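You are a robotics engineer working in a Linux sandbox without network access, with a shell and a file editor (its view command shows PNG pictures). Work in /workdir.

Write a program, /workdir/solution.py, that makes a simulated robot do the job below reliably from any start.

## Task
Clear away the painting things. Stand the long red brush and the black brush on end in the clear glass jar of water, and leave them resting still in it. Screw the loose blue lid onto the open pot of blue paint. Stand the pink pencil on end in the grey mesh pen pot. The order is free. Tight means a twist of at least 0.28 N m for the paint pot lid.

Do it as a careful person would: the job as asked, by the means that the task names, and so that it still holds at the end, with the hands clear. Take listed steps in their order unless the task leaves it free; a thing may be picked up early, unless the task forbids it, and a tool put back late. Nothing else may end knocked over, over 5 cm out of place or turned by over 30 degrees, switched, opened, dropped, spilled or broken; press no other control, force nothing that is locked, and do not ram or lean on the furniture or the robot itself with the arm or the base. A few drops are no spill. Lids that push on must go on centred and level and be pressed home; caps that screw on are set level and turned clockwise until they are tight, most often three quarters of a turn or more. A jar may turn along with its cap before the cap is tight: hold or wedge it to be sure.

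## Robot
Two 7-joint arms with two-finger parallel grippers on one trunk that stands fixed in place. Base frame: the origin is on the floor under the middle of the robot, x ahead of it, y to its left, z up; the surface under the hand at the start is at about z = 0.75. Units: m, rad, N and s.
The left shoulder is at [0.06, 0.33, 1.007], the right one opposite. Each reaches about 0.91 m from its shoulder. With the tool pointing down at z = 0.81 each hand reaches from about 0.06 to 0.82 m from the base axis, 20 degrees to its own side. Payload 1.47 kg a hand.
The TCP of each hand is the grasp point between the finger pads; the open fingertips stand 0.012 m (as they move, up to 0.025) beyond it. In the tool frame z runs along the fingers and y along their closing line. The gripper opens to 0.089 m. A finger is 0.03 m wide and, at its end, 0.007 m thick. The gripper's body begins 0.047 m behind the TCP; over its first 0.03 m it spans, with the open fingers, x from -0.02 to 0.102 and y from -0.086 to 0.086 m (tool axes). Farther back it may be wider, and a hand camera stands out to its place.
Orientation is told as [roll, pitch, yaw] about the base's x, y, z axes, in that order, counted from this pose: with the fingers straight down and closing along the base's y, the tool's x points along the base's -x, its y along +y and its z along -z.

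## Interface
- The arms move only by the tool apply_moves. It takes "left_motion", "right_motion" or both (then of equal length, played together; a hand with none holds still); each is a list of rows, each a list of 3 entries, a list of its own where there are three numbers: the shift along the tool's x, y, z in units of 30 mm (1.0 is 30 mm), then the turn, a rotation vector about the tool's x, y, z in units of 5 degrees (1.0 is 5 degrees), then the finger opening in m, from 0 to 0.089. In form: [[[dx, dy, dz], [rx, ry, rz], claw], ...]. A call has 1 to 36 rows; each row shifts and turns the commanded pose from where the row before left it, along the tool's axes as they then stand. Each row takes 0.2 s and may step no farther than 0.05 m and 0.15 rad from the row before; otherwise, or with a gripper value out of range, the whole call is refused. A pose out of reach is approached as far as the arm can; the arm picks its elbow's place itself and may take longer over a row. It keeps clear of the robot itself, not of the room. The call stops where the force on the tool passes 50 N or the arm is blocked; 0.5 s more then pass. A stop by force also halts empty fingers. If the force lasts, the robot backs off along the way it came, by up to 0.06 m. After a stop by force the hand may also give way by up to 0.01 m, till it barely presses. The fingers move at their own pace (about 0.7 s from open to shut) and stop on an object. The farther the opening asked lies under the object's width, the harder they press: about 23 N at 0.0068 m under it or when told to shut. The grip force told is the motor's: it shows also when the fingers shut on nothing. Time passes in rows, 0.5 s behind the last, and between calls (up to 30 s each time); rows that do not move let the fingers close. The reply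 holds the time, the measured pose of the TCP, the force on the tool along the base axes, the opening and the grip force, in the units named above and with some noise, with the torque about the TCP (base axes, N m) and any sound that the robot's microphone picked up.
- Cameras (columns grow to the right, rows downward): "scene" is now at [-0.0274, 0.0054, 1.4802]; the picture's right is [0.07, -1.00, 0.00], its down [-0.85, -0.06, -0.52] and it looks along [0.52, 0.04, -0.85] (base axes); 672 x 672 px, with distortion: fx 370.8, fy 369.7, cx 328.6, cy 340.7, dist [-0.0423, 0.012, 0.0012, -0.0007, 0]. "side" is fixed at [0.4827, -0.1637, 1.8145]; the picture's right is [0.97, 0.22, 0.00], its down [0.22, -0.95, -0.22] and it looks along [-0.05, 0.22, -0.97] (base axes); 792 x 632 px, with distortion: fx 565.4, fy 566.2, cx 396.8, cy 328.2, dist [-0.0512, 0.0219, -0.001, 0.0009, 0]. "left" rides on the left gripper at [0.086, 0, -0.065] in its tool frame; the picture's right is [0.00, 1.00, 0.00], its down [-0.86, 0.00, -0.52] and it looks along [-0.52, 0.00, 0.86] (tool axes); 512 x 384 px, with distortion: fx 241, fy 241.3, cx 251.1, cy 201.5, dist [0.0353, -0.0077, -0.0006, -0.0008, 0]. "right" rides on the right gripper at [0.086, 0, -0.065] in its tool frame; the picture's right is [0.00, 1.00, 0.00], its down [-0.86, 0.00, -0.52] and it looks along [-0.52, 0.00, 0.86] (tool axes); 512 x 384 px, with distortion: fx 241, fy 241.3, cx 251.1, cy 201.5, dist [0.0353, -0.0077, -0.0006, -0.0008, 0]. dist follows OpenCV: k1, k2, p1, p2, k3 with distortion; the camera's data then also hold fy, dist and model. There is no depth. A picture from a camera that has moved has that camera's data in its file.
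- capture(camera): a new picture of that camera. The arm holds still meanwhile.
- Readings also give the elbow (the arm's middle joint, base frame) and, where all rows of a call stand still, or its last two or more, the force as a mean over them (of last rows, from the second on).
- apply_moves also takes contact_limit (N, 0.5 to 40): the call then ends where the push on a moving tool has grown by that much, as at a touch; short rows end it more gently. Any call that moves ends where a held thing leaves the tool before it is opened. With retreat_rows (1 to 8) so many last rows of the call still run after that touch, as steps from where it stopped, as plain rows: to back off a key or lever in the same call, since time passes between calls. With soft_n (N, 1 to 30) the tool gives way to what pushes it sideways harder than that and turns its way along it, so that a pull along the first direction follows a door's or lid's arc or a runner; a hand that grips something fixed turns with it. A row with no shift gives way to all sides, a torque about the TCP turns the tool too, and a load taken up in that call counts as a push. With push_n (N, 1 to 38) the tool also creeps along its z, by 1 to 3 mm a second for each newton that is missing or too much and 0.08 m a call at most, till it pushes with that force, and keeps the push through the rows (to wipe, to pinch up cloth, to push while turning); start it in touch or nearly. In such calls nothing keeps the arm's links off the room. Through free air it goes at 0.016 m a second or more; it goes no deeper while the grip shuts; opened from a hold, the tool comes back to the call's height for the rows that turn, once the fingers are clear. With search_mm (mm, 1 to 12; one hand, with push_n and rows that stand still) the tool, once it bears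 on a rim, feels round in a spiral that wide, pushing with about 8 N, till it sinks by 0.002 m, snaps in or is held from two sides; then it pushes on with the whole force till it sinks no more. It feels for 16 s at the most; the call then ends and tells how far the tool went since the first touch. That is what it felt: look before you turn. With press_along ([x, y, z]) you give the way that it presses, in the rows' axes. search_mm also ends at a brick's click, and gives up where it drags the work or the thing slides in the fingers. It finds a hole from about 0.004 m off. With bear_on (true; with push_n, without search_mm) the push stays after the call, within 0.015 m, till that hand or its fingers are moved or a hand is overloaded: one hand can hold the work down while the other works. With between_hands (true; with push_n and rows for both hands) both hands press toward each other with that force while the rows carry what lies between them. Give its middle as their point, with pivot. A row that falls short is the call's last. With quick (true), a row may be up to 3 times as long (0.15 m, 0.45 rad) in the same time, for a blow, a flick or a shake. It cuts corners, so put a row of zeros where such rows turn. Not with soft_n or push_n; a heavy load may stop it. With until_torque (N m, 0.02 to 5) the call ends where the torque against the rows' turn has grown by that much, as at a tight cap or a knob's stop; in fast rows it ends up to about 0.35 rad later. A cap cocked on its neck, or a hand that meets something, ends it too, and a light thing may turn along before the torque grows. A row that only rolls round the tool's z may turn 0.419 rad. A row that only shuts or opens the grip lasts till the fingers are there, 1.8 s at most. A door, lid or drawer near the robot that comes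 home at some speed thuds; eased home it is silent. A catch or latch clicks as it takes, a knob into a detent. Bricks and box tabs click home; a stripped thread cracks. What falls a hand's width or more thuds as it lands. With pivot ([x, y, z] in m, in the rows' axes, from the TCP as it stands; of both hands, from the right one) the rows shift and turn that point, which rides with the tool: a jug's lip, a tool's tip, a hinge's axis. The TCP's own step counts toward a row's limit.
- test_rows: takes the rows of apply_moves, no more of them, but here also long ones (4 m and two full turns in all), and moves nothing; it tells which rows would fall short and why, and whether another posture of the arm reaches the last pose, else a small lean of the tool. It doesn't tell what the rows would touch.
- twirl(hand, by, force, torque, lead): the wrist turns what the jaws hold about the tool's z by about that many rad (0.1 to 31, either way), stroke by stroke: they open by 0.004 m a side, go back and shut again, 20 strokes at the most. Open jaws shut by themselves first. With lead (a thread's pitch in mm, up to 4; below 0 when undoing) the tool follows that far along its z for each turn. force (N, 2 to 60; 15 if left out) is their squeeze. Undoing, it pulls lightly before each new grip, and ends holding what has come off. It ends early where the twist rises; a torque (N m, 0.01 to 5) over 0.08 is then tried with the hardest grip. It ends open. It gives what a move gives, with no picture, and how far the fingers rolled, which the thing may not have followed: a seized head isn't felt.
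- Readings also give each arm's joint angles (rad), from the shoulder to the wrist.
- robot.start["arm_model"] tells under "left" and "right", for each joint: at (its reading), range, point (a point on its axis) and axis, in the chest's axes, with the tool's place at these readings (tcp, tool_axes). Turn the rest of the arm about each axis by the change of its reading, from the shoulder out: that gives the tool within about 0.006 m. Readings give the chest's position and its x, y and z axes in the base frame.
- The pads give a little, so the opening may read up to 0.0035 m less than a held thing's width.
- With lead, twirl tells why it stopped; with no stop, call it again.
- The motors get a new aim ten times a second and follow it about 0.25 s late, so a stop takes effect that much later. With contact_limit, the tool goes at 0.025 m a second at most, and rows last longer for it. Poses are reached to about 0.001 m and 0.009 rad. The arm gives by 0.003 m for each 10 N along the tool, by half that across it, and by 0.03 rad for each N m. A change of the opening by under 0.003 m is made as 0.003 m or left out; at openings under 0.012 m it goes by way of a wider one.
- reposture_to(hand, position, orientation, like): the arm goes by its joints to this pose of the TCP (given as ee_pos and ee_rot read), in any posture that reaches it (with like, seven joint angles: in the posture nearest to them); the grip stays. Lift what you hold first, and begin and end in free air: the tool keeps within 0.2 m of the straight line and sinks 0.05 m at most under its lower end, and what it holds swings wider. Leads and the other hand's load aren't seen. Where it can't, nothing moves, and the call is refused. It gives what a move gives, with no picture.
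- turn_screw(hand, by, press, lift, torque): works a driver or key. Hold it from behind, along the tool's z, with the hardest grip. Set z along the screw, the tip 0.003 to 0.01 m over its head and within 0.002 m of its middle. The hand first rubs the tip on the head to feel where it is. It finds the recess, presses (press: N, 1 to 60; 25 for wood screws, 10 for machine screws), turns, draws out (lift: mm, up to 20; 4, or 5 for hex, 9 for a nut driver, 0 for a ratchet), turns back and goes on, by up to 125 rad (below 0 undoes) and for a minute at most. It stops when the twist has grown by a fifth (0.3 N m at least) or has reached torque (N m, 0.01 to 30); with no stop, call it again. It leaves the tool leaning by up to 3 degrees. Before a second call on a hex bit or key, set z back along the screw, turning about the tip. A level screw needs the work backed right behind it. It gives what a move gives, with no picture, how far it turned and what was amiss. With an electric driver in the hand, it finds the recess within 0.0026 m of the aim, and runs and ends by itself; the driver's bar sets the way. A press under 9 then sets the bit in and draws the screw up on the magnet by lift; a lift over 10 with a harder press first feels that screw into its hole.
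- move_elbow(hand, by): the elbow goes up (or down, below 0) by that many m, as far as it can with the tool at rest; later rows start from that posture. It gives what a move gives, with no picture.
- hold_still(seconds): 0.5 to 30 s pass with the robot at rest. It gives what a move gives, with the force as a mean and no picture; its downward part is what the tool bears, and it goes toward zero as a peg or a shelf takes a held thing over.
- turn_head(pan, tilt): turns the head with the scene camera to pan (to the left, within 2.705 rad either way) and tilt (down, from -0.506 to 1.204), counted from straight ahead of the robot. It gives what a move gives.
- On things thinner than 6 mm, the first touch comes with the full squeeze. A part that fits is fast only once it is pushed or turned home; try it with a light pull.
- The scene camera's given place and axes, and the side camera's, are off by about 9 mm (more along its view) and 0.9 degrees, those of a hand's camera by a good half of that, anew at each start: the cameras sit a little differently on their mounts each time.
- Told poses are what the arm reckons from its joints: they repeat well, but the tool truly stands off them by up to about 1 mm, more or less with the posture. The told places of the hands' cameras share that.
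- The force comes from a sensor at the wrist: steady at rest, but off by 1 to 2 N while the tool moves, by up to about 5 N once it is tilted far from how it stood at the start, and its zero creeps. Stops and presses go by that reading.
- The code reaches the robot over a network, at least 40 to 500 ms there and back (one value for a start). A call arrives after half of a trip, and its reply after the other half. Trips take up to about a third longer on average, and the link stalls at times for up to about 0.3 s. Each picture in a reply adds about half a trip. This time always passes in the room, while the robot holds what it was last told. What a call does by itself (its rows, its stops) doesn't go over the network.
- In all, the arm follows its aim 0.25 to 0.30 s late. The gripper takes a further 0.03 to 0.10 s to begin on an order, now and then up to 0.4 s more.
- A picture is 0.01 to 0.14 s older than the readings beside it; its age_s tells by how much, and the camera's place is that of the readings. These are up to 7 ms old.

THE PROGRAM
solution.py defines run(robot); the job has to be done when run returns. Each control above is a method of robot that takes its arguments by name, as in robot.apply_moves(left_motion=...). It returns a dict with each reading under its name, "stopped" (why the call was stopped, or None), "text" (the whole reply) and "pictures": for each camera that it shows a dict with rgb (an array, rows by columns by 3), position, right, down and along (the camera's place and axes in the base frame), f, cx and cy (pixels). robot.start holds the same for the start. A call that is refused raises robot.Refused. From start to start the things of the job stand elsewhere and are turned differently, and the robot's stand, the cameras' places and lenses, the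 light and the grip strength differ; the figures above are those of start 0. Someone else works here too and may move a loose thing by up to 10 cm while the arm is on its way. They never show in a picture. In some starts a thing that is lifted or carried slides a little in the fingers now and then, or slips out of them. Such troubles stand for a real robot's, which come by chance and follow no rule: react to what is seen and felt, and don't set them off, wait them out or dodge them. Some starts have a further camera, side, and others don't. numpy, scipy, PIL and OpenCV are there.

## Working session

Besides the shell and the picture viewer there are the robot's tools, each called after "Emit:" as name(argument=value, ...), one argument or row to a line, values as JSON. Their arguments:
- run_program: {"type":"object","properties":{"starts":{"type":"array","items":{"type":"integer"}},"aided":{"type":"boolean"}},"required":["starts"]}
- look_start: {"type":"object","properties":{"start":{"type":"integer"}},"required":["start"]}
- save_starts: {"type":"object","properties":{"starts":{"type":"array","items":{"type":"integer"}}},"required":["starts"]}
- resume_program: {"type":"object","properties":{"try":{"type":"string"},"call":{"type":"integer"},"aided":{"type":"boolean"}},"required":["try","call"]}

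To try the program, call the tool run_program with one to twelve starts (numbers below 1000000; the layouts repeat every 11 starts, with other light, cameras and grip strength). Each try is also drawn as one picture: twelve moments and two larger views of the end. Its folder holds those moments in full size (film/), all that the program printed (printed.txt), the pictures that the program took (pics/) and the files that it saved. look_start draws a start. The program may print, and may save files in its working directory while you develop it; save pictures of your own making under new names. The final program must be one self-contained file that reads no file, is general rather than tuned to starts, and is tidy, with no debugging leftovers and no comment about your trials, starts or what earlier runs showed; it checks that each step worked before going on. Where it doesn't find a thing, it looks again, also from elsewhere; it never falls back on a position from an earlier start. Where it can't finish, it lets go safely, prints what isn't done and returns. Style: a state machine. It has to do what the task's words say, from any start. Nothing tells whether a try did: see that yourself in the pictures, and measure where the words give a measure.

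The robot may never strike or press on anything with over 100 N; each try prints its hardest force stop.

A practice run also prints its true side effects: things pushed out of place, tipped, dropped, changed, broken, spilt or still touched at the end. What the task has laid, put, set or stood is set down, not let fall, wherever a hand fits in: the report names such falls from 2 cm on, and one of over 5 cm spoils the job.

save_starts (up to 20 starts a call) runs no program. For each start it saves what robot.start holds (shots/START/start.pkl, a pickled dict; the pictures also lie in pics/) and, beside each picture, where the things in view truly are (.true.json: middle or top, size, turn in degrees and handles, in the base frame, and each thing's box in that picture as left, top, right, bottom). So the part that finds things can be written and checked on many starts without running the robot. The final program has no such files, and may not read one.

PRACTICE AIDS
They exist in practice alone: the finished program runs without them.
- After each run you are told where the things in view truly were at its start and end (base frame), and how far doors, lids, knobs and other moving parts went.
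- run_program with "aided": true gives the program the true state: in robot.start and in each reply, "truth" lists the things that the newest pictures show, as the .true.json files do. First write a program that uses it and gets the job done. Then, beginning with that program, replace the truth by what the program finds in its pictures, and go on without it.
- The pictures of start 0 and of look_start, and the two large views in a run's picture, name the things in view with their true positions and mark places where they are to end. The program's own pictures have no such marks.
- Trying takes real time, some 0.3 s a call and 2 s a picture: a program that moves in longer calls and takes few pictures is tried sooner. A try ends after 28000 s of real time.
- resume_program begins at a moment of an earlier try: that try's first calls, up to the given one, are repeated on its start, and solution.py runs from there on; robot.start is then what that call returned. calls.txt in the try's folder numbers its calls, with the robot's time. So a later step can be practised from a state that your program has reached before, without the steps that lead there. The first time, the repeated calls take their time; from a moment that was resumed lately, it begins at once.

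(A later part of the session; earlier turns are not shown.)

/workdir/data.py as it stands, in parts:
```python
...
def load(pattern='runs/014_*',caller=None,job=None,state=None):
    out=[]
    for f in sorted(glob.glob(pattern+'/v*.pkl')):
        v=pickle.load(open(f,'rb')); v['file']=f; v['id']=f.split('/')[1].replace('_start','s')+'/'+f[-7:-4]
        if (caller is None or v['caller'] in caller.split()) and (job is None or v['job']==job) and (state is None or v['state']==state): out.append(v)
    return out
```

```bash
cd /workdir; for s in 36 35; do echo "=== $s"; awk '/TAKE_LID/{f=1} f' runs/018_start$s/log.txt | grep -v '  view' | cut -c1-190 | head -70; done
```

```text
=== 36
  60.2 TAKE_LID lid call 40 cpu 8
  72.7    plan reach the lid left n 24 rank 0 cost 0.24 route 0.00 5.235987755982989
  72.7        refresh lid True lid [-0.6 -0.2]
  81.1        gripped lid 0.0468 lean 0 [-0.1  0.   0.5]
  82.5 SEAT_LID lid call 49 cpu 9
  82.5    stopped reposture_to 50 stopped (left hand): the held thing left the tool; the commanded pose is now the measured one
  82.5    sound 50 heard: thud
  85.0    noplan get the lid over the pot 31 [0.076, 0.076, 0.076, 0.076, 0.076, 0.076] [0.0836]
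  85.0 !! Setback('the left arm was stopped: stopped (left hand): the held thing left the tool; the commanded pose is now the measured one')
  85.0 RECOVER lid call 50 cpu 10
  94.8 CALIBRATE lid call 55 cpu 10
  94.8 SURVEY lid call 55 cpu 10
 107.8    scene jar [ 0.695 -0.026] pen pot [ 0.418 -0.241] open pot [ 0.435 -0.009] lid [0.511 0.149] | pencil [ 0.689 -0.178] black brush [ 0.545 -0.38 ] red brush [0.563 0.299]
 107.8 CHOOSE lid call 64 cpu 16
 107.8 TAKE_LID lid call 64 cpu 16
 119.3    plan reach the lid left n 24 rank 0 cost 0.27 route 0.00 0.7853981633974483
 119.3        refresh lid False lid [0. 0.]
 119.3 !! Setback('the lid is not where it was')
 119.3 RECOVER lid call 68 cpu 17
 130.9 CALIBRATE lid call 73 cpu 17
 130.9 SURVEY lid call 73 cpu 17
 143.5    scene jar [ 0.697 -0.025] pen pot [ 0.419 -0.242] open pot [ 0.435 -0.009] lid [0.511 0.15 ] | pencil [ 0.689 -0.178] black brush [ 0.542 -0.377] red brush [0.563 0.299]
 143.5 CHOOSE lid call 82 cpu 24
 143.5 TAKE_LID lid call 82 cpu 24
 156.3    plan reach the lid left n 24 rank 0 cost 0.25 route 0.00 6.021385919380437
 156.3        refresh lid False lid [0. 0.]
 156.3 !! Setback('the lid is not where it was')
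 156.3 RECOVER lid call 86 cpu 25
 168.6 CALIBRATE lid call 91 cpu 25
 168.6 SURVEY lid call 91 cpu 25
 183.0    scene jar [ 0.695 -0.026] pen pot [ 0.419 -0.242] open pot [ 0.435 -0.01 ] lid [0.511 0.149] | pencil [ 0.689 -0.178] black brush [ 0.546 -0.381] red brush [0.562 0.298]
 183.0 CHOOSE lid call 100 cpu 31
 183.0 TAKE_LID lid call 100 cpu 31
 195.3    plan reach the lid left n 24 rank 0 cost 0.25 route 0.00 6.021385919380437
 195.3        refresh lid False lid [0. 0.]
 195.3 !! Setback('the lid is not where it was')
 195.3 RECOVER lid call 104 cpu 33
 207.6 CALIBRATE lid call 109 cpu 33
 207.6 SURVEY lid call 109 cpu 33
 220.8    scene jar [ 0.697 -0.025] pen pot [ 0.418 -0.242] open pot [ 0.435 -0.009] lid [0.511 0.15 ] | pencil [ 0.689 -0.178] black brush [ 0.545 -0.38 ] red brush [0.563 0.299]
 220.8 CHOOSE lid call 118 cpu 39
 220.8 TAKE_LID lid call 118 cpu 39
 233.2    plan reach the lid left n 24 rank 0 cost 0.26 route 0.01 0.0
 233.2        refresh lid False lid [0. 0.]
 233.2 !! Setback('the lid is not where it was')
 233.2 RECOVER lid call 122 cpu 40
 245.4 CALIBRATE lid call 127 cpu 40
 245.4 SURVEY lid call 127 cpu 40
 258.2    scene jar [ 0.697 -0.025] pen pot [ 0.419 -0.242] open pot [ 0.435 -0.009] lid [0.511 0.15 ] | pencil [ 0.689 -0.178] black brush [ 0.546 -0.381] red brush [0.563 0.298]
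 258.2 CHOOSE lid call 136 cpu 47
 258.2 TAKE_LID lid call 136 cpu 47
 270.8    plan reach the lid left n 24 rank 0 cost 0.26 route 0.00 1.0471975511965976
 270.8        refresh lid False lid [0. 0.]
 270.8 !! Setback('the lid is not where it was')
 270.8 RECOVER lid call 140 cpu 49
 282.4 CALIBRATE lid call 145 cpu 49
 282.4 SURVEY lid call 145 cpu 49
 294.4    scene jar [ 0.696 -0.026] pen pot [ 0.419 -0.242] open pot [ 0.435 -0.009] lid [0.513 0.151] | pencil [ 0.69  -0.178] black brush [ 0.542 -0.377] red brush [0.563 0.298]
 294.4 CHOOSE lid call 154 cpu 56
 294.4 TAKE_LID lid call 154 cpu 56
 307.7    plan reach the lid left n 24 rank 0 cost 0.26 route 0.00 1.0471975511965976
 307.7        refresh lid False lid [0. 0.]
 307.7 !! Setback('the lid is not where it was')
 307.7 RECOVER lid call 158 cpu 57
 319.3 CALIBRATE lid call 163 cpu 57
 319.3 SURVEY lid call 163 cpu 57
 332.3    scene jar [ 0.697 -0.025] pen pot [ 0.419 -0.242] open pot [ 0.435 -0.009] lid [0.511 0.15 ] | pencil [ 0.689 -0.178] black brush [ 0.542 -0.377] red brush [0.563 0.299]
 332.3 CHOOSE lid call 172 cpu 65
 332.3 TAKE_LID lid call 172 cpu 65
 345.4    plan reach the lid left n 24 rank 0 cost 0.26 route 0.00 5.759586531581287
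=== 35
  49.8 TAKE_LID lid call 40 cpu 8
  61.8    plan reach the lid left n 24 rank 0 cost 0.35 route 0.00 5.759586531581287
  61.8        refresh lid True lid [-0.9  0.3]
  69.1        gripped lid 0.0473 lean 0 [-0.1  0.   0.9]
  70.3 SEAT_LID lid call 49 cpu 10
  72.6    plan get the lid over the pot left n 32 rank 0 cost -2.95 route -3.49 3.490658503988659
  72.6        fit_lid z 138.8 tilt 1.4 from guess [0.8 0.5 0.3] err [ 0.5 -0.  -0.2] lid-pot true [0. 1.]
  72.6        refresh open pot True open pot [ 0.2 -0.4]
  75.5 !! Setback('injected off3')
  75.5 RECOVER lid call 54 cpu 11
  86.0 CALIBRATE lid call 59 cpu 11
  86.0 SURVEY lid call 59 cpu 11
  98.1    scene jar [ 0.669 -0.089] pen pot [ 0.604 -0.33 ] closed pot [ 0.557 -0.055] | pencil [ 0.747 -0.197] black brush [ 0.632 -0.513] red brush [0.624 0.242]
  98.1 CHOOSE lid call 68 cpu 17
  98.1 INSPECT_LID lid call 68 cpu 17
 105.9    plan reach the closed pot right n 24 rank 0 cost 0.31 route 0.00 5.759586531581287
 105.9        refresh closed pot True closed pot [-1.4 -0.6]
 105.9        fit_lid z 70.8 tilt 11.6 from guess [ 8.3 -6.3 16.8] err [ 6.5 -7.2 12.8] lid-pot true [2. 6.]
 113.2 !! Setback('the fingers did not close on the lid')
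 113.2 RECOVER lid call 76 cpu 18
 125.4 CALIBRATE lid call 81 cpu 18
 125.4 SURVEY lid call 81 cpu 18
 139.9    scene jar [ 0.668 -0.088] pen pot [ 0.604 -0.331] closed pot [ 0.558 -0.052] | pencil [ 0.746 -0.197] black brush [ 0.632 -0.514] red brush [0.623 0.241]
 139.9 CHOOSE lid call 91 cpu 24
 139.9 INSPECT_LID lid call 91 cpu 24
 147.7    plan reach the closed pot right n 24 rank 0 cost 0.32 route 0.00 5.497787143782138
 147.7        refresh closed pot True closed pot [-0.7 -0.5]
 147.7        fit_lid none
 147.7 TIGHTEN lid call 95 cpu 25
 158.9        refresh closed pot True closed pot [ 1.9 -3.1]
 165.9        refresh closed pot True closed pot [ 2.6 -0.2]
 203.5        twist 22 turner [ 0.01  0.02  0.01  0.04 -0.   -0.   -0.01  0.01  0.    0.01  0.   -0.01] holder [-0.03 -0.01 -0.03 -0.04  0.03  0.01 -0.02 -0.03  0.02  0.01 -0.05  0.  ]
 203.5 !! Setback('the fingers did not close on the lid')
 203.5 RECOVER lid call 139 cpu 26
 230.4 CALIBRATE lid call 145 cpu 26
 230.4 SURVEY lid call 145 cpu 26
 276.8    scene jar [ 0.67  -0.089] pen pot [ 0.605 -0.33 ] open pot [ 0.559 -0.058] | pencil [ 0.746 -0.197] black brush [ 0.63  -0.513] red brush [0.624 0.241]
 276.8 CHOOSE lid call 169 cpu 53
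 276.8 !! Setback('did not find what it takes to screw the lid tight onto the paint pot')
 276.8 RECOVER lid call 169 cpu 53
 295.8 CALIBRATE lid call 173 cpu 53
 295.8 SURVEY lid call 173 cpu 53
 340.7    scene jar [ 0.669 -0.089] pen pot [ 0.603 -0.33 ] open pot [ 0.559 -0.058] | pencil [ 0.746 -0.198] black brush [ 0.63  -0.513] red brush [0.624 0.242]
 340.7 CHOOSE lid call 197 cpu 78
 340.7 !! Setback('did not find what it takes to screw the lid tight onto the paint pot')
 340.7 RECOVER lid call 197 cpu 78
 356.9 CALIBRATE lid call 201 cpu 78
 356.9 SURVEY lid call 201 cpu 78
 404.3    scene jar [ 0.67  -0.089] pen pot [ 0.603 -0.33 ] open pot [ 0.559 -0.057] | pencil [ 0.746 -0.197] black brush [ 0.63  -0.513] red brush [0.624 0.241]
 404.3 CHOOSE lid call 225 cpu 104
 404.3 !! Setback('did not find what it takes to screw the lid tight onto the paint pot')
 404.3 RECOVER lid call 225 cpu 104
 422.3 CALIBRATE lid call 229 cpu 104
 422.3 SURVEY lid call 229 cpu 104
 464.1    scene jar [ 0.669 -0.089] pen pot [ 0.603 -0.331] open pot [ 0.559 -0.058] | pencil [ 0.746 -0.197] black brush [ 0.63  -0.513] red brush [0.624 0.242]
 464.1 CHOOSE lid call 253 cpu 131
 464.1 !! Setback('did not find what it takes to screw the lid tight onto the paint pot')
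 464.1 RECOVER lid call 253 cpu 131
 483.1 CALIBRATE lid call 257 cpu 131
 483.1 SURVEY lid call 257 cpu 131
 531.7    scene jar [ 0.67  -0.089] pen pot [ 0.604 -0.331] open pot [ 0.559 -0.057] | pencil [ 0.746 -0.197] black brush [ 0.63  -0.513] red brush [0.624 0.241]
 531.7 CHOOSE lid call 281 cpu 157
 531.7 !! Setback('did not find what it takes to screw the lid tight onto the paint pot')
 531.7 RECOVER lid call 281 cpu 157
 549.1 CALIBRATE lid call 285 cpu 157
 549.1 SURVEY lid call 285 cpu 157
 593.5    scene jar [ 0.668 -0.087] pen pot [ 0.603 -0.331] open pot [ 0.559 -0.057] | pencil [ 0.746 -0.197] black brush [ 0.63  -0.513] red brush [0.624 0.242]
 593.5 CHOOSE lid call 309 cpu 182
 593.5 !! Setback('did not find what it takes to screw the lid tight onto the paint pot')
 593.5 RECOVER lid call 309 cpu 182
```

```bash
cd /workdir; cat src/50_finding.py src/57_reading.py src/40_view.py
```

```text
# ---------------------------------------------------------------------------- searching

FARTHEST_MOVE = 0.13


def best(sightings):
    return max(filter(None, sightings), key=lambda seen: seen.score, default=None)


def climb(score, starts, steps, rounds):
    """Pattern search from each start (a row of numbers), in shrinking steps. Returns the scores and the rows."""
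    moves = np.array(list(itertools.product(*[(0, -step, step) if step else (0,) for step in steps])))
    for k in range(rounds):
        trials = starts[:, None] + moves * 0.7 ** k
        scores = score(trials.reshape(-1, len(steps))).reshape(len(starts), -1)
        starts = trials[np.arange(len(starts)), scores.argmax(axis=1)]
    return scores.max(axis=1), starts


def best_few(scores, rows, apart, count):
    """The rows with the best scores that lie apart from each other."""
    chosen = []
    while len(chosen) < count and len(rows):
        chosen.append(rows[scores.argmax()])
        others = np.any(np.abs(rows - chosen[-1]) > apart, axis=1)
        scores, rows = scores[others], rows[others]
    return np.array(chosen)


# ------------------------------------------------------------------ finding round things

# A face is a level disc at a height. Its near edge shows a skirt lower, and is not always a sharp one.
Face = namedtuple("Face", "colour radius height skirt sharp_all_round")
FACES = {
    "jar": Face("water", 0.0300, 0.045, 0.002, True),
    "pen pot": Face("grey", 0.0412, 0.010, 0.006, True),
    "open pot": Face("paint", 0.0239, 0.039, 0.006, False),
    "closed pot": Face("paint", 0.0238, 0.0533, 0.020, False),
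    "lid": Face("paint", 0.0238, 0.0113, 0.0094, True),
}
LID_IN_FINGERS = FACES["lid"]._replace(radius=0.0236, skirt=0.011)
LID_IN_FINGERS_ON_POT = FACES["closed pot"]._replace(radius=0.0232)
SPOKES = ring(np.zeros(3), 1.0, 48)
MOUNT_SPREAD = np.array([0.002] * 3 + [0.003] * 3)
Rim = namedtuple("Rim", "offsets edges normals")
Fit = namedtuple("Fit", "score place rim")
Disc = namedtuple("Disc", "centre tilt")


def outline(view, face, centres, spokes):
    """The outline of a face round the middles of its top, and which of its points are on the near side."""
    points = centres[..., None, :] + face.radius * spokes
    near = np.sum(spokes * (view.camera.p - points), axis=-1) > 0
    return points - near[..., None] * face.skirt * UP, near


def face_contrast(view, face, centres, gap):
    """How well the face stands out at each of the centres, measured a gap inside and outside of its outline."""
    points, _ = outline(view, face, centres, SPOKES[::2])
    pixels = view.project(points)
    step = gap / face.radius * (pixels - pixels.mean(axis=-2, keepdims=True))
    coloured, image = view.tints[face.colour]
    falls = np.tanh(sample(image, pixels - step) - sample(image, pixels + step))
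    return np.mean(view.shows(points, pixels) * sample(coloured, pixels - step) * falls, axis=-1)


def find_edges(image, pixels, normals, reach):
    """The outermost steep fall of the image along each normal: where it is and how deep."""
    steps = np.arange(-reach - 2.5, reach + 2.6, 0.5)
    profile = sample(image, pixels[:, None] + steps[:, None] * normals[:, None])
    falls, steps = profile[:, :-2] - profile[:, 2:], steps[1:-1]
    inner = falls[:, 4:-4]
    steep = (inner >= 0.5 * inner.max(axis=1, keepdims=True)) & (inner >= falls[:, 3:-5])
    peaks = len(steps) - 5 - steep[:, ::-1].argmax(axis=1)
    window = np.abs(np.arange(len(steps)) - peaks[:, None]) <= 4
    weights = np.maximum(falls - 0.3 * falls[np.arange(len(falls)), peaks][:, None], 1e-9) * window
    return pixels + normals * (weights @ steps / weights.sum(axis=1))[:, None], np.sum(falls * window, axis=1) / 2


def rim_misses(view, rim, centre):
    return np.sum((view.project(centre + rim.offsets) - rim.edges) * rim.normals, axis=1)


def fit_face(view, face, centre, free=np.eye(3)[:2], in_hand=False):
    """Fits the face's outline to the picture's edges by moving it in the free directions.

    Returns the share of the outline that fits, the middle of the face's top and the edges found."""
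    coloured, image = view.tints[face.colour]
    for reach in (5, 3, 2):
        points, near = outline(view, face, centre, SPOKES)
        pixels = view.project(points)
        normals = unit(view.project(points + 0.001 * np.cross(UP, SPOKES)) - pixels)[:, ::-1] * (-1, 1)
        edges, falls = find_edges(image, pixels, normals, reach)
        if face.colour == "paint":
            edges[near], falls[near] = find_edges(view.shaded_paint, pixels[near], normals[near], reach)
        wanted = ~near | face.sharp_all_round
        shown = wanted & (view.shows(points, pixels) | in_hand)
        good = shown & (falls > (0.2 if in_hand else 0.4)) & (sample(coloured, edges - 2.5 * normals) > 0.3)
        rim = Rim((points - centre)[good], edges[good], normals[good])
        if good.sum() < 10:
            return Fit(0.0, centre, rim)
        fit = least_squares(lambda by: rim_misses(view, rim, centre + by @ free), np.zeros(len(free)),
                            x_scale=0.001, loss="cauchy", f_scale=0.5)
        centre = centre + fit.x @ free
    fitting = np.abs(fit.fun) < (0.8 if face.colour == "paint" else 1.2)
    return Fit(fitting.sum() / max(shown.sum(), 0.85 * wanted.sum()), centre, rim)


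def evenness(view, centre):
    """About 1 on the lid's plain top, much less on the open pot, whose clear neck breaks the blue."""
    rings = centre + np.linspace(0.013, 0.0205, 8)[:, None, None] * SPOKES
    blue = sample(view.tints["paint"].image, view.project(rings))
    return np.percentile(blue.min(axis=0) / np.maximum(blue.max(axis=0), 0.05), 40)


def is_right_blue(view, name, centre):
    """Tells the lid, the open pot and the closed pot apart, by their heights and their tops."""
    height = fit_face(view, FACES[name], centre, np.eye(3)).place[2]
    if abs(height - centre[2]) > 0.003 + 0.03 * np.linalg.norm(view.camera.p - centre):
        return False
    return evenness(view, centre) < 0.85 if name == "open pot" else evenness(view, centre) > 0.66


def find_round(view, name, near=None, least=0.55):
    """The best sighting of the round thing, if need be not far from where it was, or None."""
    face = FACES[name]
    spots = view.spots(cv2.blur(view.tints[face.colour].mask.astype(np.float32), (15, 15)) > 0.2, face.height)
    if near is not None:
        spots = spots[np.linalg.norm(spots[:, :2] - near, axis=1) < FARTHEST_MOVE]
    if not len(spots):
        return None
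    spots = best_few(face_contrast(view, face, spots, 0.006), spots, 0.02, 5)
    if near is not None:
        spots = np.vstack([spots, at_height(near, face.height)])
    contrasts, spots = climb(lambda trials: face_contrast(view, face, trials, 0.003), spots, (0.003, 0.003, 0), 5)
    fits = [fit_face(view, face, spot) for spot in spots[contrasts > 0.15]]
    return best(Sighting(fit.score, fit.place[:2]) for fit in fits
                if fit.score > least and (face.colour != "paint" or is_right_blue(view, name, fit.place)))


def fit_lid(view, guess, face):
    """The middle of the lid's top and the lid's tilt, seen from close by. None if it is not near the guess."""
    starts = guess + np.array(list(itertools.product((-0.008, 0.0, 0.008), repeat=3)))
    _, starts = climb(lambda trials: face_contrast(view, face, trials, 0.003), starts, (0.002,) * 3, 4)
    starts = np.vstack([guess, best_few(face_contrast(view, face, starts, 0.0015), starts, 0.003, 3)])
    fit = best(fit_face(view, face, start, np.eye(3), in_hand=True) for start in starts)
    if fit.score < 0.55 or np.linalg.norm(fit.place - guess) > 0.02:
        return None

    def misses(trial):
        tilted = fit.rim._replace(offsets=fit.rim.offsets @ rotation([*trial[3:], 0]).T)
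        return np.append(rim_misses(view, tilted, trial[:3]), trial[3:] / rad(3))

    tilted = least_squares(misses, [*fit.place, 0, 0], x_scale=[0.001] * 3 + [0.02] * 2, loss="cauchy", f_scale=0.5).x
    return Disc(fit.place + (ROUNDS["lid"].height - FACES["lid"].height) * UP, np.linalg.norm(tilted[3:]))


def fit_mount(views, lid):
    """How the camera sits off its told place, from views of the lid. None if they do not agree."""
    face, rims = FACES["lid"], []
    for view in views:
        spots = view.spots(view.tints["paint"].mask, face.height)
        spots = spots[np.linalg.norm(spots[:, :2] - lid, axis=1) < 0.04]
        if not len(spots):
            return None
        fit = fit_face(view, face, spots[face_contrast(view, face, spots, 0.004).argmax()], np.eye(3))
        if fit.score < 0.7:
            return None
        rims.append(fit.rim)

    def misses(trial):
        for view in views:
            view.camera = corrected(view.told, trial[:6])
        top = at_height(trial[6:], face.height)
        return np.concatenate([*(rim_misses(view, rim, top) for view, rim in zip(views, rims)),
                               trial[:6] / MOUNT_SPREAD])

    fit = least_squares(misses, [0] * 6 + [*lid], x_scale=[*MOUNT_SPREAD, 0.004, 0.004], loss="soft_l1")
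    return fit.x[:6] if np.std(fit.fun) < 1.0 else None
# --------------------------------------------------------------------- reading the table


def agreed(sightings):
    """The best of the sightings of a round thing that most views agree with."""
    sightings = list(filter(None, sightings))
    return best(Sighting(seen.score + sum(other.score for other in sightings
                                          if np.linalg.norm(other.place - seen.place) < 0.02), seen.place)
                for seen in sightings)


def still_there(view, name, xy):
    """A sighting, however faint, of the round thing at the very place where it was, or None."""
    seen = None if xy is None else find_round(view, name, xy, 0.35)
    return seen if seen and np.linalg.norm(seen.place - xy) < 0.008 else None


def read_rounds(views, known):
    """The places of the round things. The paint pot is either closed or open with its lid apart."""
    found = {name: seen for name in ROUNDS
             if (seen := agreed(find_round(view, name) or still_there(view, name, known.get(name)) for view in views))}
    scores = Counter({name: seen.score for name, seen in found.items()})
    ruled_out = ("lid", "open pot") if scores["closed pot"] > scores["lid"] + scores["open pot"] else ("closed pot",)
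    return {name: seen.place for name, seen in found.items() if name not in ruled_out}


def lies_free(stick, rounds):
    """What seems to lie through a vessel is a standing stick, seen from above."""
    return all(segment_distance(at_height(xy, 0.0), *stick) > ROUNDS[name].radius - 0.004
               for name, xy in rounds.items())


def read_stick(views, name, rounds):
    """The stick, lying or standing in its vessel, whichever fits all the views better. None if neither fits."""
    sightings = filter(None, (find_lying(view, name) for view in views))
    seen = best(seen for seen in sightings if lies_free(seen.place, rounds))
    if seen:
        total = sum(stick_match(view, name, seen.place.foot[None], seen.place.direction[None])[0] for view in views)
        seen = Sighting(max(seen.score, total), seen.place)
    if STICKS[name].vessel in rounds:
        seen = best([seen, find_standing(views, name, rounds[STICKS[name].vessel])])
    return seen


class Clutter:
    """A map of whatever is on the table and is neither wood nor a thing of the job."""
    CELL = 0.005
    CORNER = np.array([NEAR_EDGE, -0.7])

    def __init__(self, views, scene):
        cells = np.moveaxis(np.mgrid[:280, :100][::-1], 0, -1) * self.CELL + self.CORNER
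        points = np.dstack([cells, np.full(cells.shape[:2], TABLE)])
        seen = np.zeros(cells.shape[:2], bool)
        bare = scene.clearance(np.pad(points, ((0, 0), (0, 0), (0, 1)))[..., None, :], ("table",)) < 0.008
        for view in views:
            pixels = view.project(points)
            shades = sample(cv2.GaussianBlur(view.shades, (0, 0), 1.0), pixels)
            behind = np.isfinite(ball_depth(view.camera.p, unit(points - view.camera.p), scene.balls()))
            shown = view.shows(points, pixels) & ~behind
            seen |= shown
            for light in (SHADOW, 0.5 * GLARE):
                bare |= shown & (segment_distance(shades, 0.0, light) < 0.9)
        odd = cv2.morphologyEx((seen & ~bare).astype(np.uint8), cv2.MORPH_OPEN, np.ones((2, 2)))
        self.distances = self.CELL * np.minimum(cv2.distanceTransform(1 - odd, cv2.DIST_L2, 3), 100)

    def distance(self, points):
        outside = np.maximum(NEAR_EDGE - points[..., 0], 0.0)
        return sample(self.distances, (points[..., :2] - self.CORNER) / self.CELL) + outside
# ----------------------------------------------------------------------------- pictures

Sighting = namedtuple("Sighting", "score place")
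Tint = namedtuple("Tint", "mask image")
COARSE = 4
# A shade tells how much lighter, bluer and pinker than the wood something is; so much it varies on one thing.
SHADE_SPREAD = np.array([0.3, 0.13, 0.08])
GLARE = np.array([0.6, 0.45, 0.0]) / SHADE_SPREAD
SHADOW = np.array([-0.8, -0.15, 0.0]) / SHADE_SPREAD


class View:
    """A picture from a hand's camera, its colours told relative to the wood of the table."""

    def __init__(self, picture, correction, robot_balls):
        self.focal = np.array([picture["f"], picture.get("fy", picture["f"])])
        self.centre = np.array([picture["cx"], picture["cy"]])
        self.distortion = np.array(picture.get("dist", np.zeros(5)), float)
        axes = np.column_stack([picture["right"], picture["down"], picture["along"]])
        self.told = Pose(np.array(picture["position"]), Rotation.from_matrix(axes).as_matrix())
        self.camera = corrected(self.told, correction)
        colour = cv2.GaussianBlur(np.asarray(picture["rgb"], np.float32), (0, 0), 0.6)
        self.size = np.array(colour.shape[1::-1])
        self.grid = np.moveaxis(np.mgrid[:self.size[1]:COARSE, :self.size[0]:COARSE][::-1], 0, -1) + COARSE // 2
        self.robot_depth = ball_depth(self.camera.p, self.rays(self.grid), robot_balls)
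        logs = np.log(colour + 8.0)
        red, green, blue = np.moveaxis(logs - self._wood(logs), 2, 0)
        shades = np.dstack([(red + green + blue) / 3, blue - red, 0.55 * red - green + 0.45 * blue])
        self.shades = (shades / SHADE_SPREAD).astype(np.float32)
        light, cool, rosy = np.moveaxis(cv2.GaussianBlur(shades, (0, 0), 0.9), 2, 0)
        blueness = (colour[..., 2] - colour[..., 0]) / 100
        self.shaded_paint = (0.45 * colour[..., 2] - colour[..., 0]) / 60
        self.tints = {
            "paint": Tint((cool > 0.72) | (blueness > 0.45), blueness),
            "grey": Tint((np.abs(cool - 0.5) < 0.25) & (np.abs(rosy) < 0.05), cool / 0.3),
            "water": Tint((np.abs(cool - 0.35) < 0.3) & (rosy < -0.008), (cool - 10 * rosy - 0.2 * light) / 0.4),
        }

    def _wood(self, logs):
        spots, logs = self.on_level(self.grid, 0.0), logs[COARSE // 2::COARSE, COARSE // 2::COARSE]
        table = (np.abs(spots[..., 0] - 0.65) < 0.2) & (np.abs(spots[..., 1]) < 0.6) & np.isinf(self.robot_depth)
        brown = table & (logs[..., 0] - logs[..., 2] > 0.2)
        logs = logs[brown] if brown.sum() > 100 else logs.reshape(-1, 3)
        return np.median(logs - logs[:, 1:2], axis=0) + np.median(logs[:, 1])

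    def _bent(self, flat):
        x, y = flat[..., 0], flat[..., 1]
        k1, k2, p1, p2, k3 = self.distortion
        r2 = x * x + y * y
        radial = 1 + r2 * (k1 + r2 * (k2 + r2 * k3))
        return np.stack([x * radial + 2 * p1 * x * y + p2 * (r2 + 2 * x * x),
                         y * radial + p1 * (r2 + 2 * y * y) + 2 * p2 * x * y], axis=-1)

    def rays(self, pixels):
        flat = bent = (pixels - self.centre) / self.focal
        for _ in range(5):
            flat = flat + bent - self._bent(flat)
        return unit(np.concatenate([flat, np.ones_like(flat[..., :1])], axis=-1)) @ self.camera.R.T

    def on_level(self, pixels, height):
        """Where the pixels' rays meet the level at that height over the table."""
        rays = self.rays(pixels)
        return self.camera.p + rays * (TABLE + height - self.camera.p[2]) / np.minimum(rays[..., 2:], -1e-3)

    def project(self, points):
        local = self.camera.local(points)
        flat = np.clip(local[..., :2] / np.maximum(local[..., 2:], 1e-3), -1.6, 1.6)
        return self._bent(flat) * self.focal + self.centre

    def shows(self, points, pixels):
        """Whether the points, at these pixels, lie in the picture and in front of the robot."""
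        inside = np.clip(pixels, 2, self.size - 3)
        cells = (inside / COARSE).astype(int)
        return np.all(inside == pixels, axis=-1) & (
            np.linalg.norm(points - self.camera.p, axis=-1) < self.robot_depth[cells[..., 1], cells[..., 0]])

    def spots(self, mask, height):
        """The places over the table, at that height, where the mask is set."""
        chosen = sample(mask, self.grid).astype(bool) & np.isinf(self.robot_depth)
        spots = self.on_level(self.grid, height)[chosen]
        return spots[on_table(spots)]


def glaring(shade):
    return shade + 0.25 * (GLARE - shade)


def on_table(points):
    return (np.abs(points[..., 0] - 0.58) < 0.25) & (np.abs(points[..., 1]) < 0.68)


def corrected(camera, correction):
    """The camera shifted and turned from its told place to where it truly sits."""
    return Pose(camera.world(correction[:3]), camera.R @ rotation(correction[3:]))


def sample(image, pixels):
    """The image between its pixels."""
    count = pixels.size // 2
    places = np.resize(pixels.astype(np.float32), (count // 1000 + 1, 1000, 2))
    values = cv2.remap(image.astype(np.float32, copy=False), places, None, cv2.INTER_LINEAR, None, cv2.BORDER_REPLICATE)
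    return values.reshape(-1, *image.shape[2:])[:count].reshape(pixels.shape[:-1] + image.shape[2:])


def ball_depth(eye, rays, balls):
    """How far each ray goes till it meets one of the balls."""
    centres = balls[:, :3] - eye
    along = rays @ centres.T
    hit = (np.sum(centres ** 2, axis=1) - along ** 2 < (balls[:, 3] + 0.002) ** 2) & (along > 0)
    return np.where(hit, along, np.inf).min(axis=-1, initial=np.inf)


def unseen(tool, points, balls):
    """Which of the points the camera of a hand at that pose would miss, past the picture's edge or behind a ball."""
    camera = Pose(tool.world(CAMERA_PLACE), tool.R @ CAMERA_AXES)
    local = camera.local(points)
    return (np.any(np.abs(local[:, :2]) > local[:, 2:] * (0.95, 0.7), axis=1)
            | (ball_depth(camera.p, unit(points - camera.p), balls) < np.linalg.norm(local, axis=1)))


def viewpoint(target, distance, elevation, azimuth, roll):
    """The tool pose from which the camera has the target a little above its picture's middle."""
    along = -(math.cos(elevation) * heading(azimuth) + math.sin(elevation) * UP)
    camera = tool_axes(along, heading(azimuth + math.pi / 2)) @ rotation([0, 0, roll]) @ rotation([rad(-7), 0, 0])
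    R = camera @ CAMERA_AXES.T
    return Pose(target - distance * along - R @ CAMERA_PLACE, R)
```

```bash
cd /workdir; cat v/m4.py; sed -n 1,200p runs/018_start36/log.txt | awk '$1>100 && $1<125' | cut -c1-150;  awk '$1>340' runs/018_start36/log.txt | grep -v '  view' | cut -c1-190 | head -60
```

```text
import sys; sys.path.insert(0,'/workdir')
from dev import *
V=load(sys.argv[1],caller=sys.argv[2])
V=V[eval(sys.argv[3])]
ims=[];L=[]
for v in V:
    ims.append(v['picture']['rgb']); L.append(v['id']+' '+str(v['job'])+' '+v['caller'])
mont(ims,'v/a.png',int(sys.argv[4]),float(sys.argv[5]),labels=L)
 105.7    view 19 right look_down call 62
 107.8    view 20 right look_down call 64
 107.8    scene jar [ 0.695 -0.026] pen pot [ 0.418 -0.241] open pot [ 0.435 -0.009] lid [0.511 0.149] | pencil [ 0.689 -0.178] black brush [ 0.545 -0
 107.8 CHOOSE lid call 64 cpu 16
 107.8 TAKE_LID lid call 64 cpu 16
 119.3    plan reach the lid left n 24 rank 0 cost 0.27 route 0.00 0.7853981633974483
 119.3    view 21 left reach_for call 68
 119.3        refresh lid False lid [0. 0.]
 119.3 !! Setback('the lid is not where it was')
 119.3 RECOVER lid call 68 cpu 17
 345.4    plan reach the lid left n 24 rank 0 cost 0.26 route 0.00 5.759586531581287
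 345.4        refresh lid True lid [-0.1 -0.2]
 353.7        gripped lid 0.0471 lean 0 [0.3 0.3 0.5]
 355.1 SEAT_LID lid call 181 cpu 66
 357.7    plan get the lid over the pot left n 35 rank 0 cost -3.21 route -3.49 3.490658503988659
 357.7        fit_lid z 140.9 tilt 0.8 from guess [-0.3 -0.4  1.1] err [-0.1 -0.8  0.9] lid-pot true [0. 0.]
 357.7        refresh open pot True open pot [-0.1 -0.5]
 368.8        touch sank 3.6 calls 5 F [-0.3  0.8  4.8] at [-24.4 -24.4]
 368.8        fit_lid z 64.3 tilt 1.2 from guess [0.7 0.3 1. ] err [ 0.9 -0.6  2.3] lid-pot true [0. 1.]
 370.7        fit_lid z 140.7 tilt 1.4 from guess [-0.2 -0.5  0.1] err [ 0.3 -0.4  1.7] lid-pot true [0. 1.]
 370.7        refresh open pot True open pot [-0.  0.]
 383.2        touch sank 3.1 calls 5 F [1.5 0.5 4.5] at [  4.7 -18.6]
 383.2        fit_lid z 63.9 tilt 1.2 from guess [-0.   0.6 -0.5] err [ 0.7 -0.4  1.9] lid-pot true [-1. -1.]
 385.1        fit_lid z 141.2 tilt 1.6 from guess [-0.  -0.4  0. ] err [ 0.9 -0.4  1.2] lid-pot true [-1. -1.]
 385.1        refresh open pot True open pot [ 0.3 -0. ]
 394.7        touch sank 3.9 calls 5 F [-0.4  1.2  4.9] at [-6.1 -2. ]
 394.7        fit_lid z 64.0 tilt 1.4 from guess [-0.4  0.1  0.3] err [-0.4  0.3  2. ] lid-pot true [ 0. -3.]
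 396.6        fit_lid z 141.3 tilt 1.7 from guess [ 0.2 -0.3 -0.2] err [-0.4 -0.2  1.3] lid-pot true [ 0. -2.]
 396.6        refresh open pot True open pot [-0.3 -0.1]
 406.4        touch sank 4.2 calls 5 F [-0.2  1.3  5. ] at [-2.1  4.2]
 406.4        fit_lid z 63.9 tilt 1.4 from guess [0.  0.4 0.1] err [-0.1  0.3  1.9] lid-pot true [-1. -2.]
 423.8        fit_lid z 64.0 tilt 1.2 from guess [ 0.2 -0.1  1.5] err [ 0.5 -0.3  2. ] lid-pot true [-7.  0.]
 426.0        fit_lid z 138.0 tilt 1.0 from guess [-0.9  0.2 -0.8] err [-0.2  0.3  1. ] lid-pot true [-6.  1.]
 426.0        refresh open pot True open pot [ 5.4 -2.5]
 438.6        touch sank 3.9 calls 5 F [0.1 1.2 4.6] at [ 0.  26.2]
 438.6        fit_lid z 63.9 tilt 1.2 from guess [ 0.6 -0.1  0.7] err [0.1 0.1 1.9] lid-pot true [-2. -2.]
 456.1        fit_lid z 63.4 tilt 1.2 from guess [-0.7 -0.3  0.6] err [ 0.2 -0.   1.4] lid-pot true [-5. -2.]
 459.2        fit_lid z 143.2 tilt 1.5 from guess [ 0.6  0.6 -0. ] err [0.2 0.8 1.2] lid-pot true [-5. -2.]
 459.2        refresh open pot True open pot [2.5 0.2]
 472.1        touch sank 3.0 calls 5 F [-0.3  0.5  4.6] at [  4.4 -11.1]
 472.1        fit_lid z 64.1 tilt 1.4 from guess [-0.3 -0.5  0.4] err [0.4 0.1 2.1] lid-pot true [-2. -1.]
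 489.6        fit_lid z 63.6 tilt 1.5 from guess [-0.5 -0.2  1.4] err [ 0.1 -0.7  1.6] lid-pot true [-3. -1.]
 491.6        fit_lid z 140.7 tilt 1.0 from guess [ 0.3  0.3 -0.9] err [-0.5 -0.3  0.7] lid-pot true [-3. -2.]
 491.6        refresh open pot True open pot [2.3 0.9]
 502.5        touch sank 4.5 calls 5 F [-0.4 -0.6  4.3] at [-9.8  4.9]
 502.5        fit_lid z 63.9 tilt 1.0 from guess [-0.3 -0.2  1.2] err [-0.2 -0.9  1.9] lid-pot true [0. 0.]
 520.2        fit_lid z 63.7 tilt 1.3 from guess [-0.2  0.   1.3] err [-0.2 -0.8  1.7] lid-pot true [-2. -1.]
 520.2 !! Setback('the lid has slid in the fingers')
 520.2 RECOVER lid call 265 cpu 70
 532.4    plan lay the lid down left n 48 rank 0 cost 1.28 route 1.01 
 532.4        refresh None False
 544.1 CALIBRATE lid call 275 cpu 71
 544.1 SURVEY lid call 275 cpu 71
 556.1    scene jar [ 0.697 -0.025] pen pot [ 0.419 -0.242] open pot [ 0.448 -0.01 ] lid [0.529 0.09 ] | pencil [ 0.69  -0.178] black brush [ 0.545 -0.38 ] red brush [0.565 0.302]
 556.1 CHOOSE lid call 284 cpu 78
 556.1 TAKE_LID lid call 284 cpu 78
 568.1    plan reach the lid left n 24 rank 0 cost 0.31 route 0.00 6.021385919380437
 568.1        refresh lid False lid [0. 0.]
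 568.1 !! Setback('the lid is not where it was')
 568.1 RECOVER lid call 288 cpu 79
 579.6 CALIBRATE lid call 293 cpu 79
 579.6 SURVEY lid call 293 cpu 79
 593.3    scene jar [ 0.697 -0.025] pen pot [ 0.419 -0.242] open pot [ 0.448 -0.01 ] lid [0.529 0.09 ] | pencil [ 0.69  -0.178] black brush [ 0.545 -0.38 ] red brush [0.563 0.299]
 593.3 CHOOSE lid call 302 cpu 86
 593.3 FINISH lid call 302 cpu 86
 593.3 RECOVER lid call 302 cpu 86
 611.1 END cpu 86
```

```bash
cd /workdir; python3 - <<'E'
import pickle,glob
for s in (35,36,37,42,43):
    print('==',s); last=None
    for f in sorted(glob.glob(f'runs/018_start{s}/v*.pkl')):
        d=pickle.load(open(f,'rb')); t=d['truth'].get('lid')
        k=None if t is None else tuple(round(x,3) for x in t['centre'])
        if k!=last and k: print(f[-8:],d['state'],d['caller'],{a:b for a,b in t.items() if a not in('box','name','size')})
        last=k or last
E
```

```text
== 35
v000.pkl calibrate look_down {'centre': [0.55, 0.1, 0.756], 'yaw': -90.0, 'tilt': 0, 'foot_top_z': [0.75, 0.762]}
v017.pkl seat_lid seat {'centre': [0.555, -0.06, 0.883], 'yaw': -40.0, 'tilt': 0, 'foot_top_z': [0.877, 0.889]}
v018.pkl survey look_down {'centre': [0.557, -0.055, 0.802], 'yaw': -37.0, 'tilt': 20, 'foot_top_z': [0.786, 0.818]}
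v024.pkl survey look_down {'centre': [0.559, -0.051, 0.802], 'yaw': -39.0, 'tilt': 21, 'foot_top_z': [0.785, 0.819]}
v031.pkl tighten tighten {'centre': [0.561, -0.052, 0.802], 'yaw': -37.0, 'tilt': 21, 'foot_top_z': [0.785, 0.819]}
== 36
v000.pkl calibrate look_down {'centre': [0.5, 0.15, 0.756], 'yaw': -90.0, 'tilt': 0, 'foot_top_z': [0.75, 0.762]}
v017.pkl survey look_down {'centre': [0.511, 0.15, 0.756], 'yaw': 3.0, 'tilt': 180, 'foot_top_z': [0.75, 0.762]}
v052.pkl seat_lid seat {'centre': [0.435, -0.009, 0.884], 'yaw': 42.0, 'tilt': 180, 'foot_top_z': [0.878, 0.89]}
v053.pkl seat_lid _is_seated {'centre': [0.435, -0.008, 0.806], 'yaw': 42.0, 'tilt': 180, 'foot_top_z': [0.8, 0.812]}
v054.pkl seat_lid seat {'centre': [0.435, -0.008, 0.883], 'yaw': 42.0, 'tilt': 180, 'foot_top_z': [0.877, 0.889]}
v055.pkl seat_lid _is_seated {'centre': [0.434, -0.01, 0.806], 'yaw': 37.0, 'tilt': 180, 'foot_top_z': [0.8, 0.812]}
v056.pkl seat_lid seat {'centre': [0.434, -0.01, 0.884], 'yaw': 37.0, 'tilt': 180, 'foot_top_z': [0.878, 0.89]}
v057.pkl seat_lid _is_seated {'centre': [0.435, -0.012, 0.806], 'yaw': 37.0, 'tilt': 180, 'foot_top_z': [0.8, 0.812]}
v058.pkl seat_lid seat {'centre': [0.435, -0.011, 0.884], 'yaw': 37.0, 'tilt': 180, 'foot_top_z': [0.878, 0.89]}
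v059.pkl seat_lid _is_seated {'centre': [0.434, -0.012, 0.806], 'yaw': 36.0, 'tilt': 180, 'foot_top_z': [0.8, 0.812]}
v061.pkl seat_lid seat {'centre': [0.434, -0.011, 0.881], 'yaw': 38.0, 'tilt': 180, 'foot_top_z': [0.874, 0.887]}
v062.pkl seat_lid _is_seated {'centre': [0.438, -0.014, 0.806], 'yaw': 36.0, 'tilt': 180, 'foot_top_z': [0.8, 0.812]}
v064.pkl seat_lid seat {'centre': [0.438, -0.014, 0.886], 'yaw': 36.0, 'tilt': 180, 'foot_top_z': [0.879, 0.892]}
v065.pkl seat_lid _is_seated {'centre': [0.441, -0.013, 0.806], 'yaw': 36.0, 'tilt': 180, 'foot_top_z': [0.8, 0.812]}
v066.pkl seat_lid _is_seated {'centre': [0.442, -0.012, 0.806], 'yaw': 35.0, 'tilt': 180, 'foot_top_z': [0.8, 0.812]}
v067.pkl seat_lid seat {'centre': [0.442, -0.013, 0.884], 'yaw': 37.0, 'tilt': 180, 'foot_top_z': [0.877, 0.89]}
v068.pkl seat_lid _is_seated {'centre': [0.445, -0.011, 0.806], 'yaw': 36.0, 'tilt': 180, 'foot_top_z': [0.8, 0.812]}
v069.pkl seat_lid _is_seated {'centre': [0.446, -0.011, 0.806], 'yaw': 36.0, 'tilt': 180, 'foot_top_z': [0.8, 0.812]}
v070.pkl recover lay_down {'centre': [0.529, 0.09, 0.88], 'yaw': 26.0, 'tilt': 180, 'foot_top_z': [0.874, 0.886]}
v071.pkl survey look_down {'centre': [0.529, 0.09, 0.756], 'yaw': 27.0, 'tilt': 180, 'foot_top_z': [0.75, 0.762]}
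== 37
v000.pkl calibrate look_down {'centre': [0.55, 0.1, 0.756], 'yaw': -90.0, 'tilt': 0, 'foot_top_z': [0.75, 0.762]}
v017.pkl seat_lid seat {'centre': [0.68, 0.03, 0.883], 'yaw': 10.0, 'tilt': 0, 'foot_top_z': [0.877, 0.889]}
v018.pkl survey look_down {'centre': [0.733, 0.091, 0.759], 'yaw': -80.0, 'tilt': 172, 'foot_top_z': [0.749, 0.77]}
== 42
v000.pkl calibrate look_down {'centre': [0.45, 0.2, 0.756], 'yaw': -90.0, 'tilt': 0, 'foot_top_z': [0.75, 0.762]}
v017.pkl seat_lid seat {'centre': [0.483, 0.07, 0.883], 'yaw': -15.0, 'tilt': 0, 'foot_top_z': [0.877, 0.889]}
v023.pkl seat_lid seat {'centre': [0.482, 0.069, 0.883], 'yaw': -71.0, 'tilt': 180, 'foot_top_z': [0.877, 0.889]}
v024.pkl seat_lid _is_seated {'centre': [0.484, 0.068, 0.806], 'yaw': -71.0, 'tilt': 180, 'foot_top_z': [0.8, 0.812]}
v025.pkl seat_lid seat {'centre': [0.484, 0.068, 0.883], 'yaw': -71.0, 'tilt': 180, 'foot_top_z': [0.877, 0.889]}
v026.pkl seat_lid _is_seated {'centre': [0.483, 0.07, 0.806], 'yaw': -72.0, 'tilt': 180, 'foot_top_z': [0.8, 0.812]}
v027.pkl seat_lid seat {'centre': [0.483, 0.07, 0.883], 'yaw': -72.0, 'tilt': 180, 'foot_top_z': [0.877, 0.889]}
v028.pkl seat_lid _is_seated {'centre': [0.483, 0.071, 0.806], 'yaw': -71.0, 'tilt': 180, 'foot_top_z': [0.8, 0.812]}
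v029.pkl seat_lid seat {'centre': [0.483, 0.071, 0.884], 'yaw': -71.0, 'tilt': 180, 'foot_top_z': [0.878, 0.89]}
v030.pkl seat_lid _is_seated {'centre': [0.485, 0.071, 0.806], 'yaw': -71.0, 'tilt': 180, 'foot_top_z': [0.8, 0.812]}
v031.pkl seat_lid _is_seated {'centre': [0.485, 0.07, 0.806], 'yaw': -72.0, 'tilt': 180, 'foot_top_z': [0.8, 0.812]}
v032.pkl seat_lid seat {'centre': [0.485, 0.071, 0.883], 'yaw': -71.0, 'tilt': 180, 'foot_top_z': [0.877, 0.889]}
v033.pkl seat_lid _is_seated {'centre': [0.489, 0.077, 0.806], 'yaw': -71.0, 'tilt': 180, 'foot_top_z': [0.8, 0.812]}
v034.pkl seat_lid _is_seated {'centre': [0.488, 0.076, 0.806], 'yaw': -72.0, 'tilt': 180, 'foot_top_z': [0.8, 0.812]}
v035.pkl seat_lid seat {'centre': [0.488, 0.076, 0.884], 'yaw': -71.0, 'tilt': 180, 'foot_top_z': [0.878, 0.89]}
v036.pkl seat_lid _is_seated {'centre': [0.49, 0.081, 0.806], 'yaw': -71.0, 'tilt': 180, 'foot_top_z': [0.8, 0.812]}
v038.pkl seat_lid seat {'centre': [0.489, 0.082, 0.881], 'yaw': -70.0, 'tilt': 179, 'foot_top_z': [0.874, 0.887]}
v039.pkl seat_lid _is_seated {'centre': [0.501, 0.088, 0.806], 'yaw': -72.0, 'tilt': 180, 'foot_top_z': [0.8, 0.812]}
v040.pkl seat_lid _is_seated {'centre': [0.5, 0.087, 0.806], 'yaw': -72.0, 'tilt': 180, 'foot_top_z': [0.8, 0.812]}
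v041.pkl seat_lid seat {'centre': [0.499, 0.087, 0.882], 'yaw': -70.0, 'tilt': 179, 'foot_top_z': [0.876, 0.888]}
v042.pkl seat_lid _is_seated {'centre': [0.502, 0.093, 0.806], 'yaw': -71.0, 'tilt': 180, 'foot_top_z': [0.8, 0.812]}
v044.pkl seat_lid seat {'centre': [0.501, 0.093, 0.881], 'yaw': -70.0, 'tilt': 180, 'foot_top_z': [0.875, 0.888]}
v045.pkl seat_lid seat {'centre': [0.515, 0.102, 0.885], 'yaw': -62.0, 'tilt': 180, 'foot_top_z': [0.879, 0.891]}
v046.pkl seat_lid _is_seated {'centre': [0.514, 0.105, 0.806], 'yaw': -61.0, 'tilt': 180, 'foot_top_z': [0.8, 0.812]}
v047.pkl seat_lid _is_seated {'centre': [0.514, 0.104, 0.806], 'yaw': -62.0, 'tilt': 180, 'foot_top_z': [0.8, 0.812]}
v048.pkl recover lay_down {'centre': [0.5, 0.239, 0.882], 'yaw': -71.0, 'tilt': 180, 'foot_top_z': [0.876, 0.888]}
v049.pkl survey look_down {'centre': [0.5, 0.24, 0.756], 'yaw': -71.0, 'tilt': 180, 'foot_top_z': [0.75, 0.762]}
== 43
v000.pkl calibrate look_down {'centre': [0.5, 0.2, 0.756], 'yaw': -90.0, 'tilt': 0, 'foot_top_z': [0.75, 0.762]}
v017.pkl seat_lid seat {'centre': [0.639, 0.129, 0.883], 'yaw': -5.0, 'tilt': 0, 'foot_top_z': [0.877, 0.89]}
v018.pkl survey look_down {'centre': [0.681, 0.187, 0.756], 'yaw': -50.0, 'tilt': 179, 'foot_top_z': [0.75, 0.763]}
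v023.pkl seat_lid seat {'centre': [0.642, 0.132, 0.882], 'yaw': -20.0, 'tilt': 178, 'foot_top_z': [0.875, 0.889]}
v024.pkl seat_lid _is_seated {'centre': [0.638, 0.131, 0.806], 'yaw': -20.0, 'tilt': 179, 'foot_top_z': [0.8, 0.813]}
v025.pkl seat_lid seat {'centre': [0.639, 0.132, 0.883], 'yaw': -20.0, 'tilt': 179, 'foot_top_z': [0.876, 0.889]}
v026.pkl seat_lid _is_seated {'centre': [0.638, 0.129, 0.806], 'yaw': -21.0, 'tilt': 179, 'foot_top_z': [0.8, 0.813]}
v027.pkl seat_lid seat {'centre': [0.638, 0.13, 0.883], 'yaw': -20.0, 'tilt': 179, 'foot_top_z': [0.877, 0.89]}
v028.pkl seat_lid _is_seated {'centre': [0.637, 0.128, 0.806], 'yaw': -20.0, 'tilt': 179, 'foot_top_z': [0.8, 0.813]}
v029.pkl seat_lid seat {'centre': [0.638, 0.127, 0.884], 'yaw': -20.0, 'tilt': 179, 'foot_top_z': [0.877, 0.891]}
v030.pkl seat_lid _is_seated {'centre': [0.636, 0.128, 0.806], 'yaw': -20.0, 'tilt': 179, 'foot_top_z': [0.8, 0.813]}
v031.pkl seat_lid _is_seated {'centre': [0.637, 0.128, 0.806], 'yaw': -20.0, 'tilt': 180, 'foot_top_z': [0.8, 0.812]}
v032.pkl seat_lid seat {'centre': [0.637, 0.127, 0.885], 'yaw': -21.0, 'tilt': 180, 'foot_top_z': [0.878, 0.891]}
v033.pkl seat_lid _is_seated {'centre': [0.632, 0.126, 0.806], 'yaw': -20.0, 'tilt': 180, 'foot_top_z': [0.8, 0.812]}
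v034.pkl seat_lid _is_seated {'centre': [0.631, 0.124, 0.806], 'yaw': -21.0, 'tilt': 180, 'foot_top_z': [0.8, 0.812]}
v035.pkl seat_lid seat {'centre': [0.632, 0.124, 0.883], 'yaw': -20.0, 'tilt': 180, 'foot_top_z': [0.877, 0.89]}
v036.pkl seat_lid _is_seated {'centre': [0.624, 0.123, 0.806], 'yaw': -20.0, 'tilt': 180, 'foot_top_z': [0.8, 0.812]}
v037.pkl seat_lid _is_seated {'centre': [0.626, 0.123, 0.806], 'yaw': -21.0, 'tilt': 180, 'foot_top_z': [0.8, 0.812]}
v038.pkl seat_lid seat {'centre': [0.626, 0.123, 0.884], 'yaw': -20.0, 'tilt': 179, 'foot_top_z': [0.878, 0.891]}
v039.pkl seat_lid _is_seated {'centre': [0.627, 0.127, 0.806], 'yaw': -20.0, 'tilt': 180, 'foot_top_z': [0.8, 0.812]}
v040.pkl seat_lid _is_seated {'centre': [0.625, 0.126, 0.806], 'yaw': -20.0, 'tilt': 180, 'foot_top_z': [0.8, 0.812]}
v041.pkl seat_lid seat {'centre': [0.626, 0.126, 0.885], 'yaw': -21.0, 'tilt': 180, 'foot_top_z': [0.879, 0.891]}
v042.pkl seat_lid _is_seated {'centre': [0.629, 0.13, 0.806], 'yaw': -20.0, 'tilt': 180, 'foot_top_z': [0.8, 0.812]}
v043.pkl seat_lid _is_seated {'centre': [0.629, 0.129, 0.806], 'yaw': -20.0, 'tilt': 180, 'foot_top_z': [0.8, 0.812]}
v044.pkl seat_lid seat {'centre': [0.629, 0.129, 0.889], 'yaw': -19.0, 'tilt': 179, 'foot_top_z': [0.883, 0.896]}
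v045.pkl recover lay_down {'centre': [0.504, 0.181, 0.879], 'yaw': -19.0, 'tilt': 180, 'foot_top_z': [0.873, 0.886]}
```

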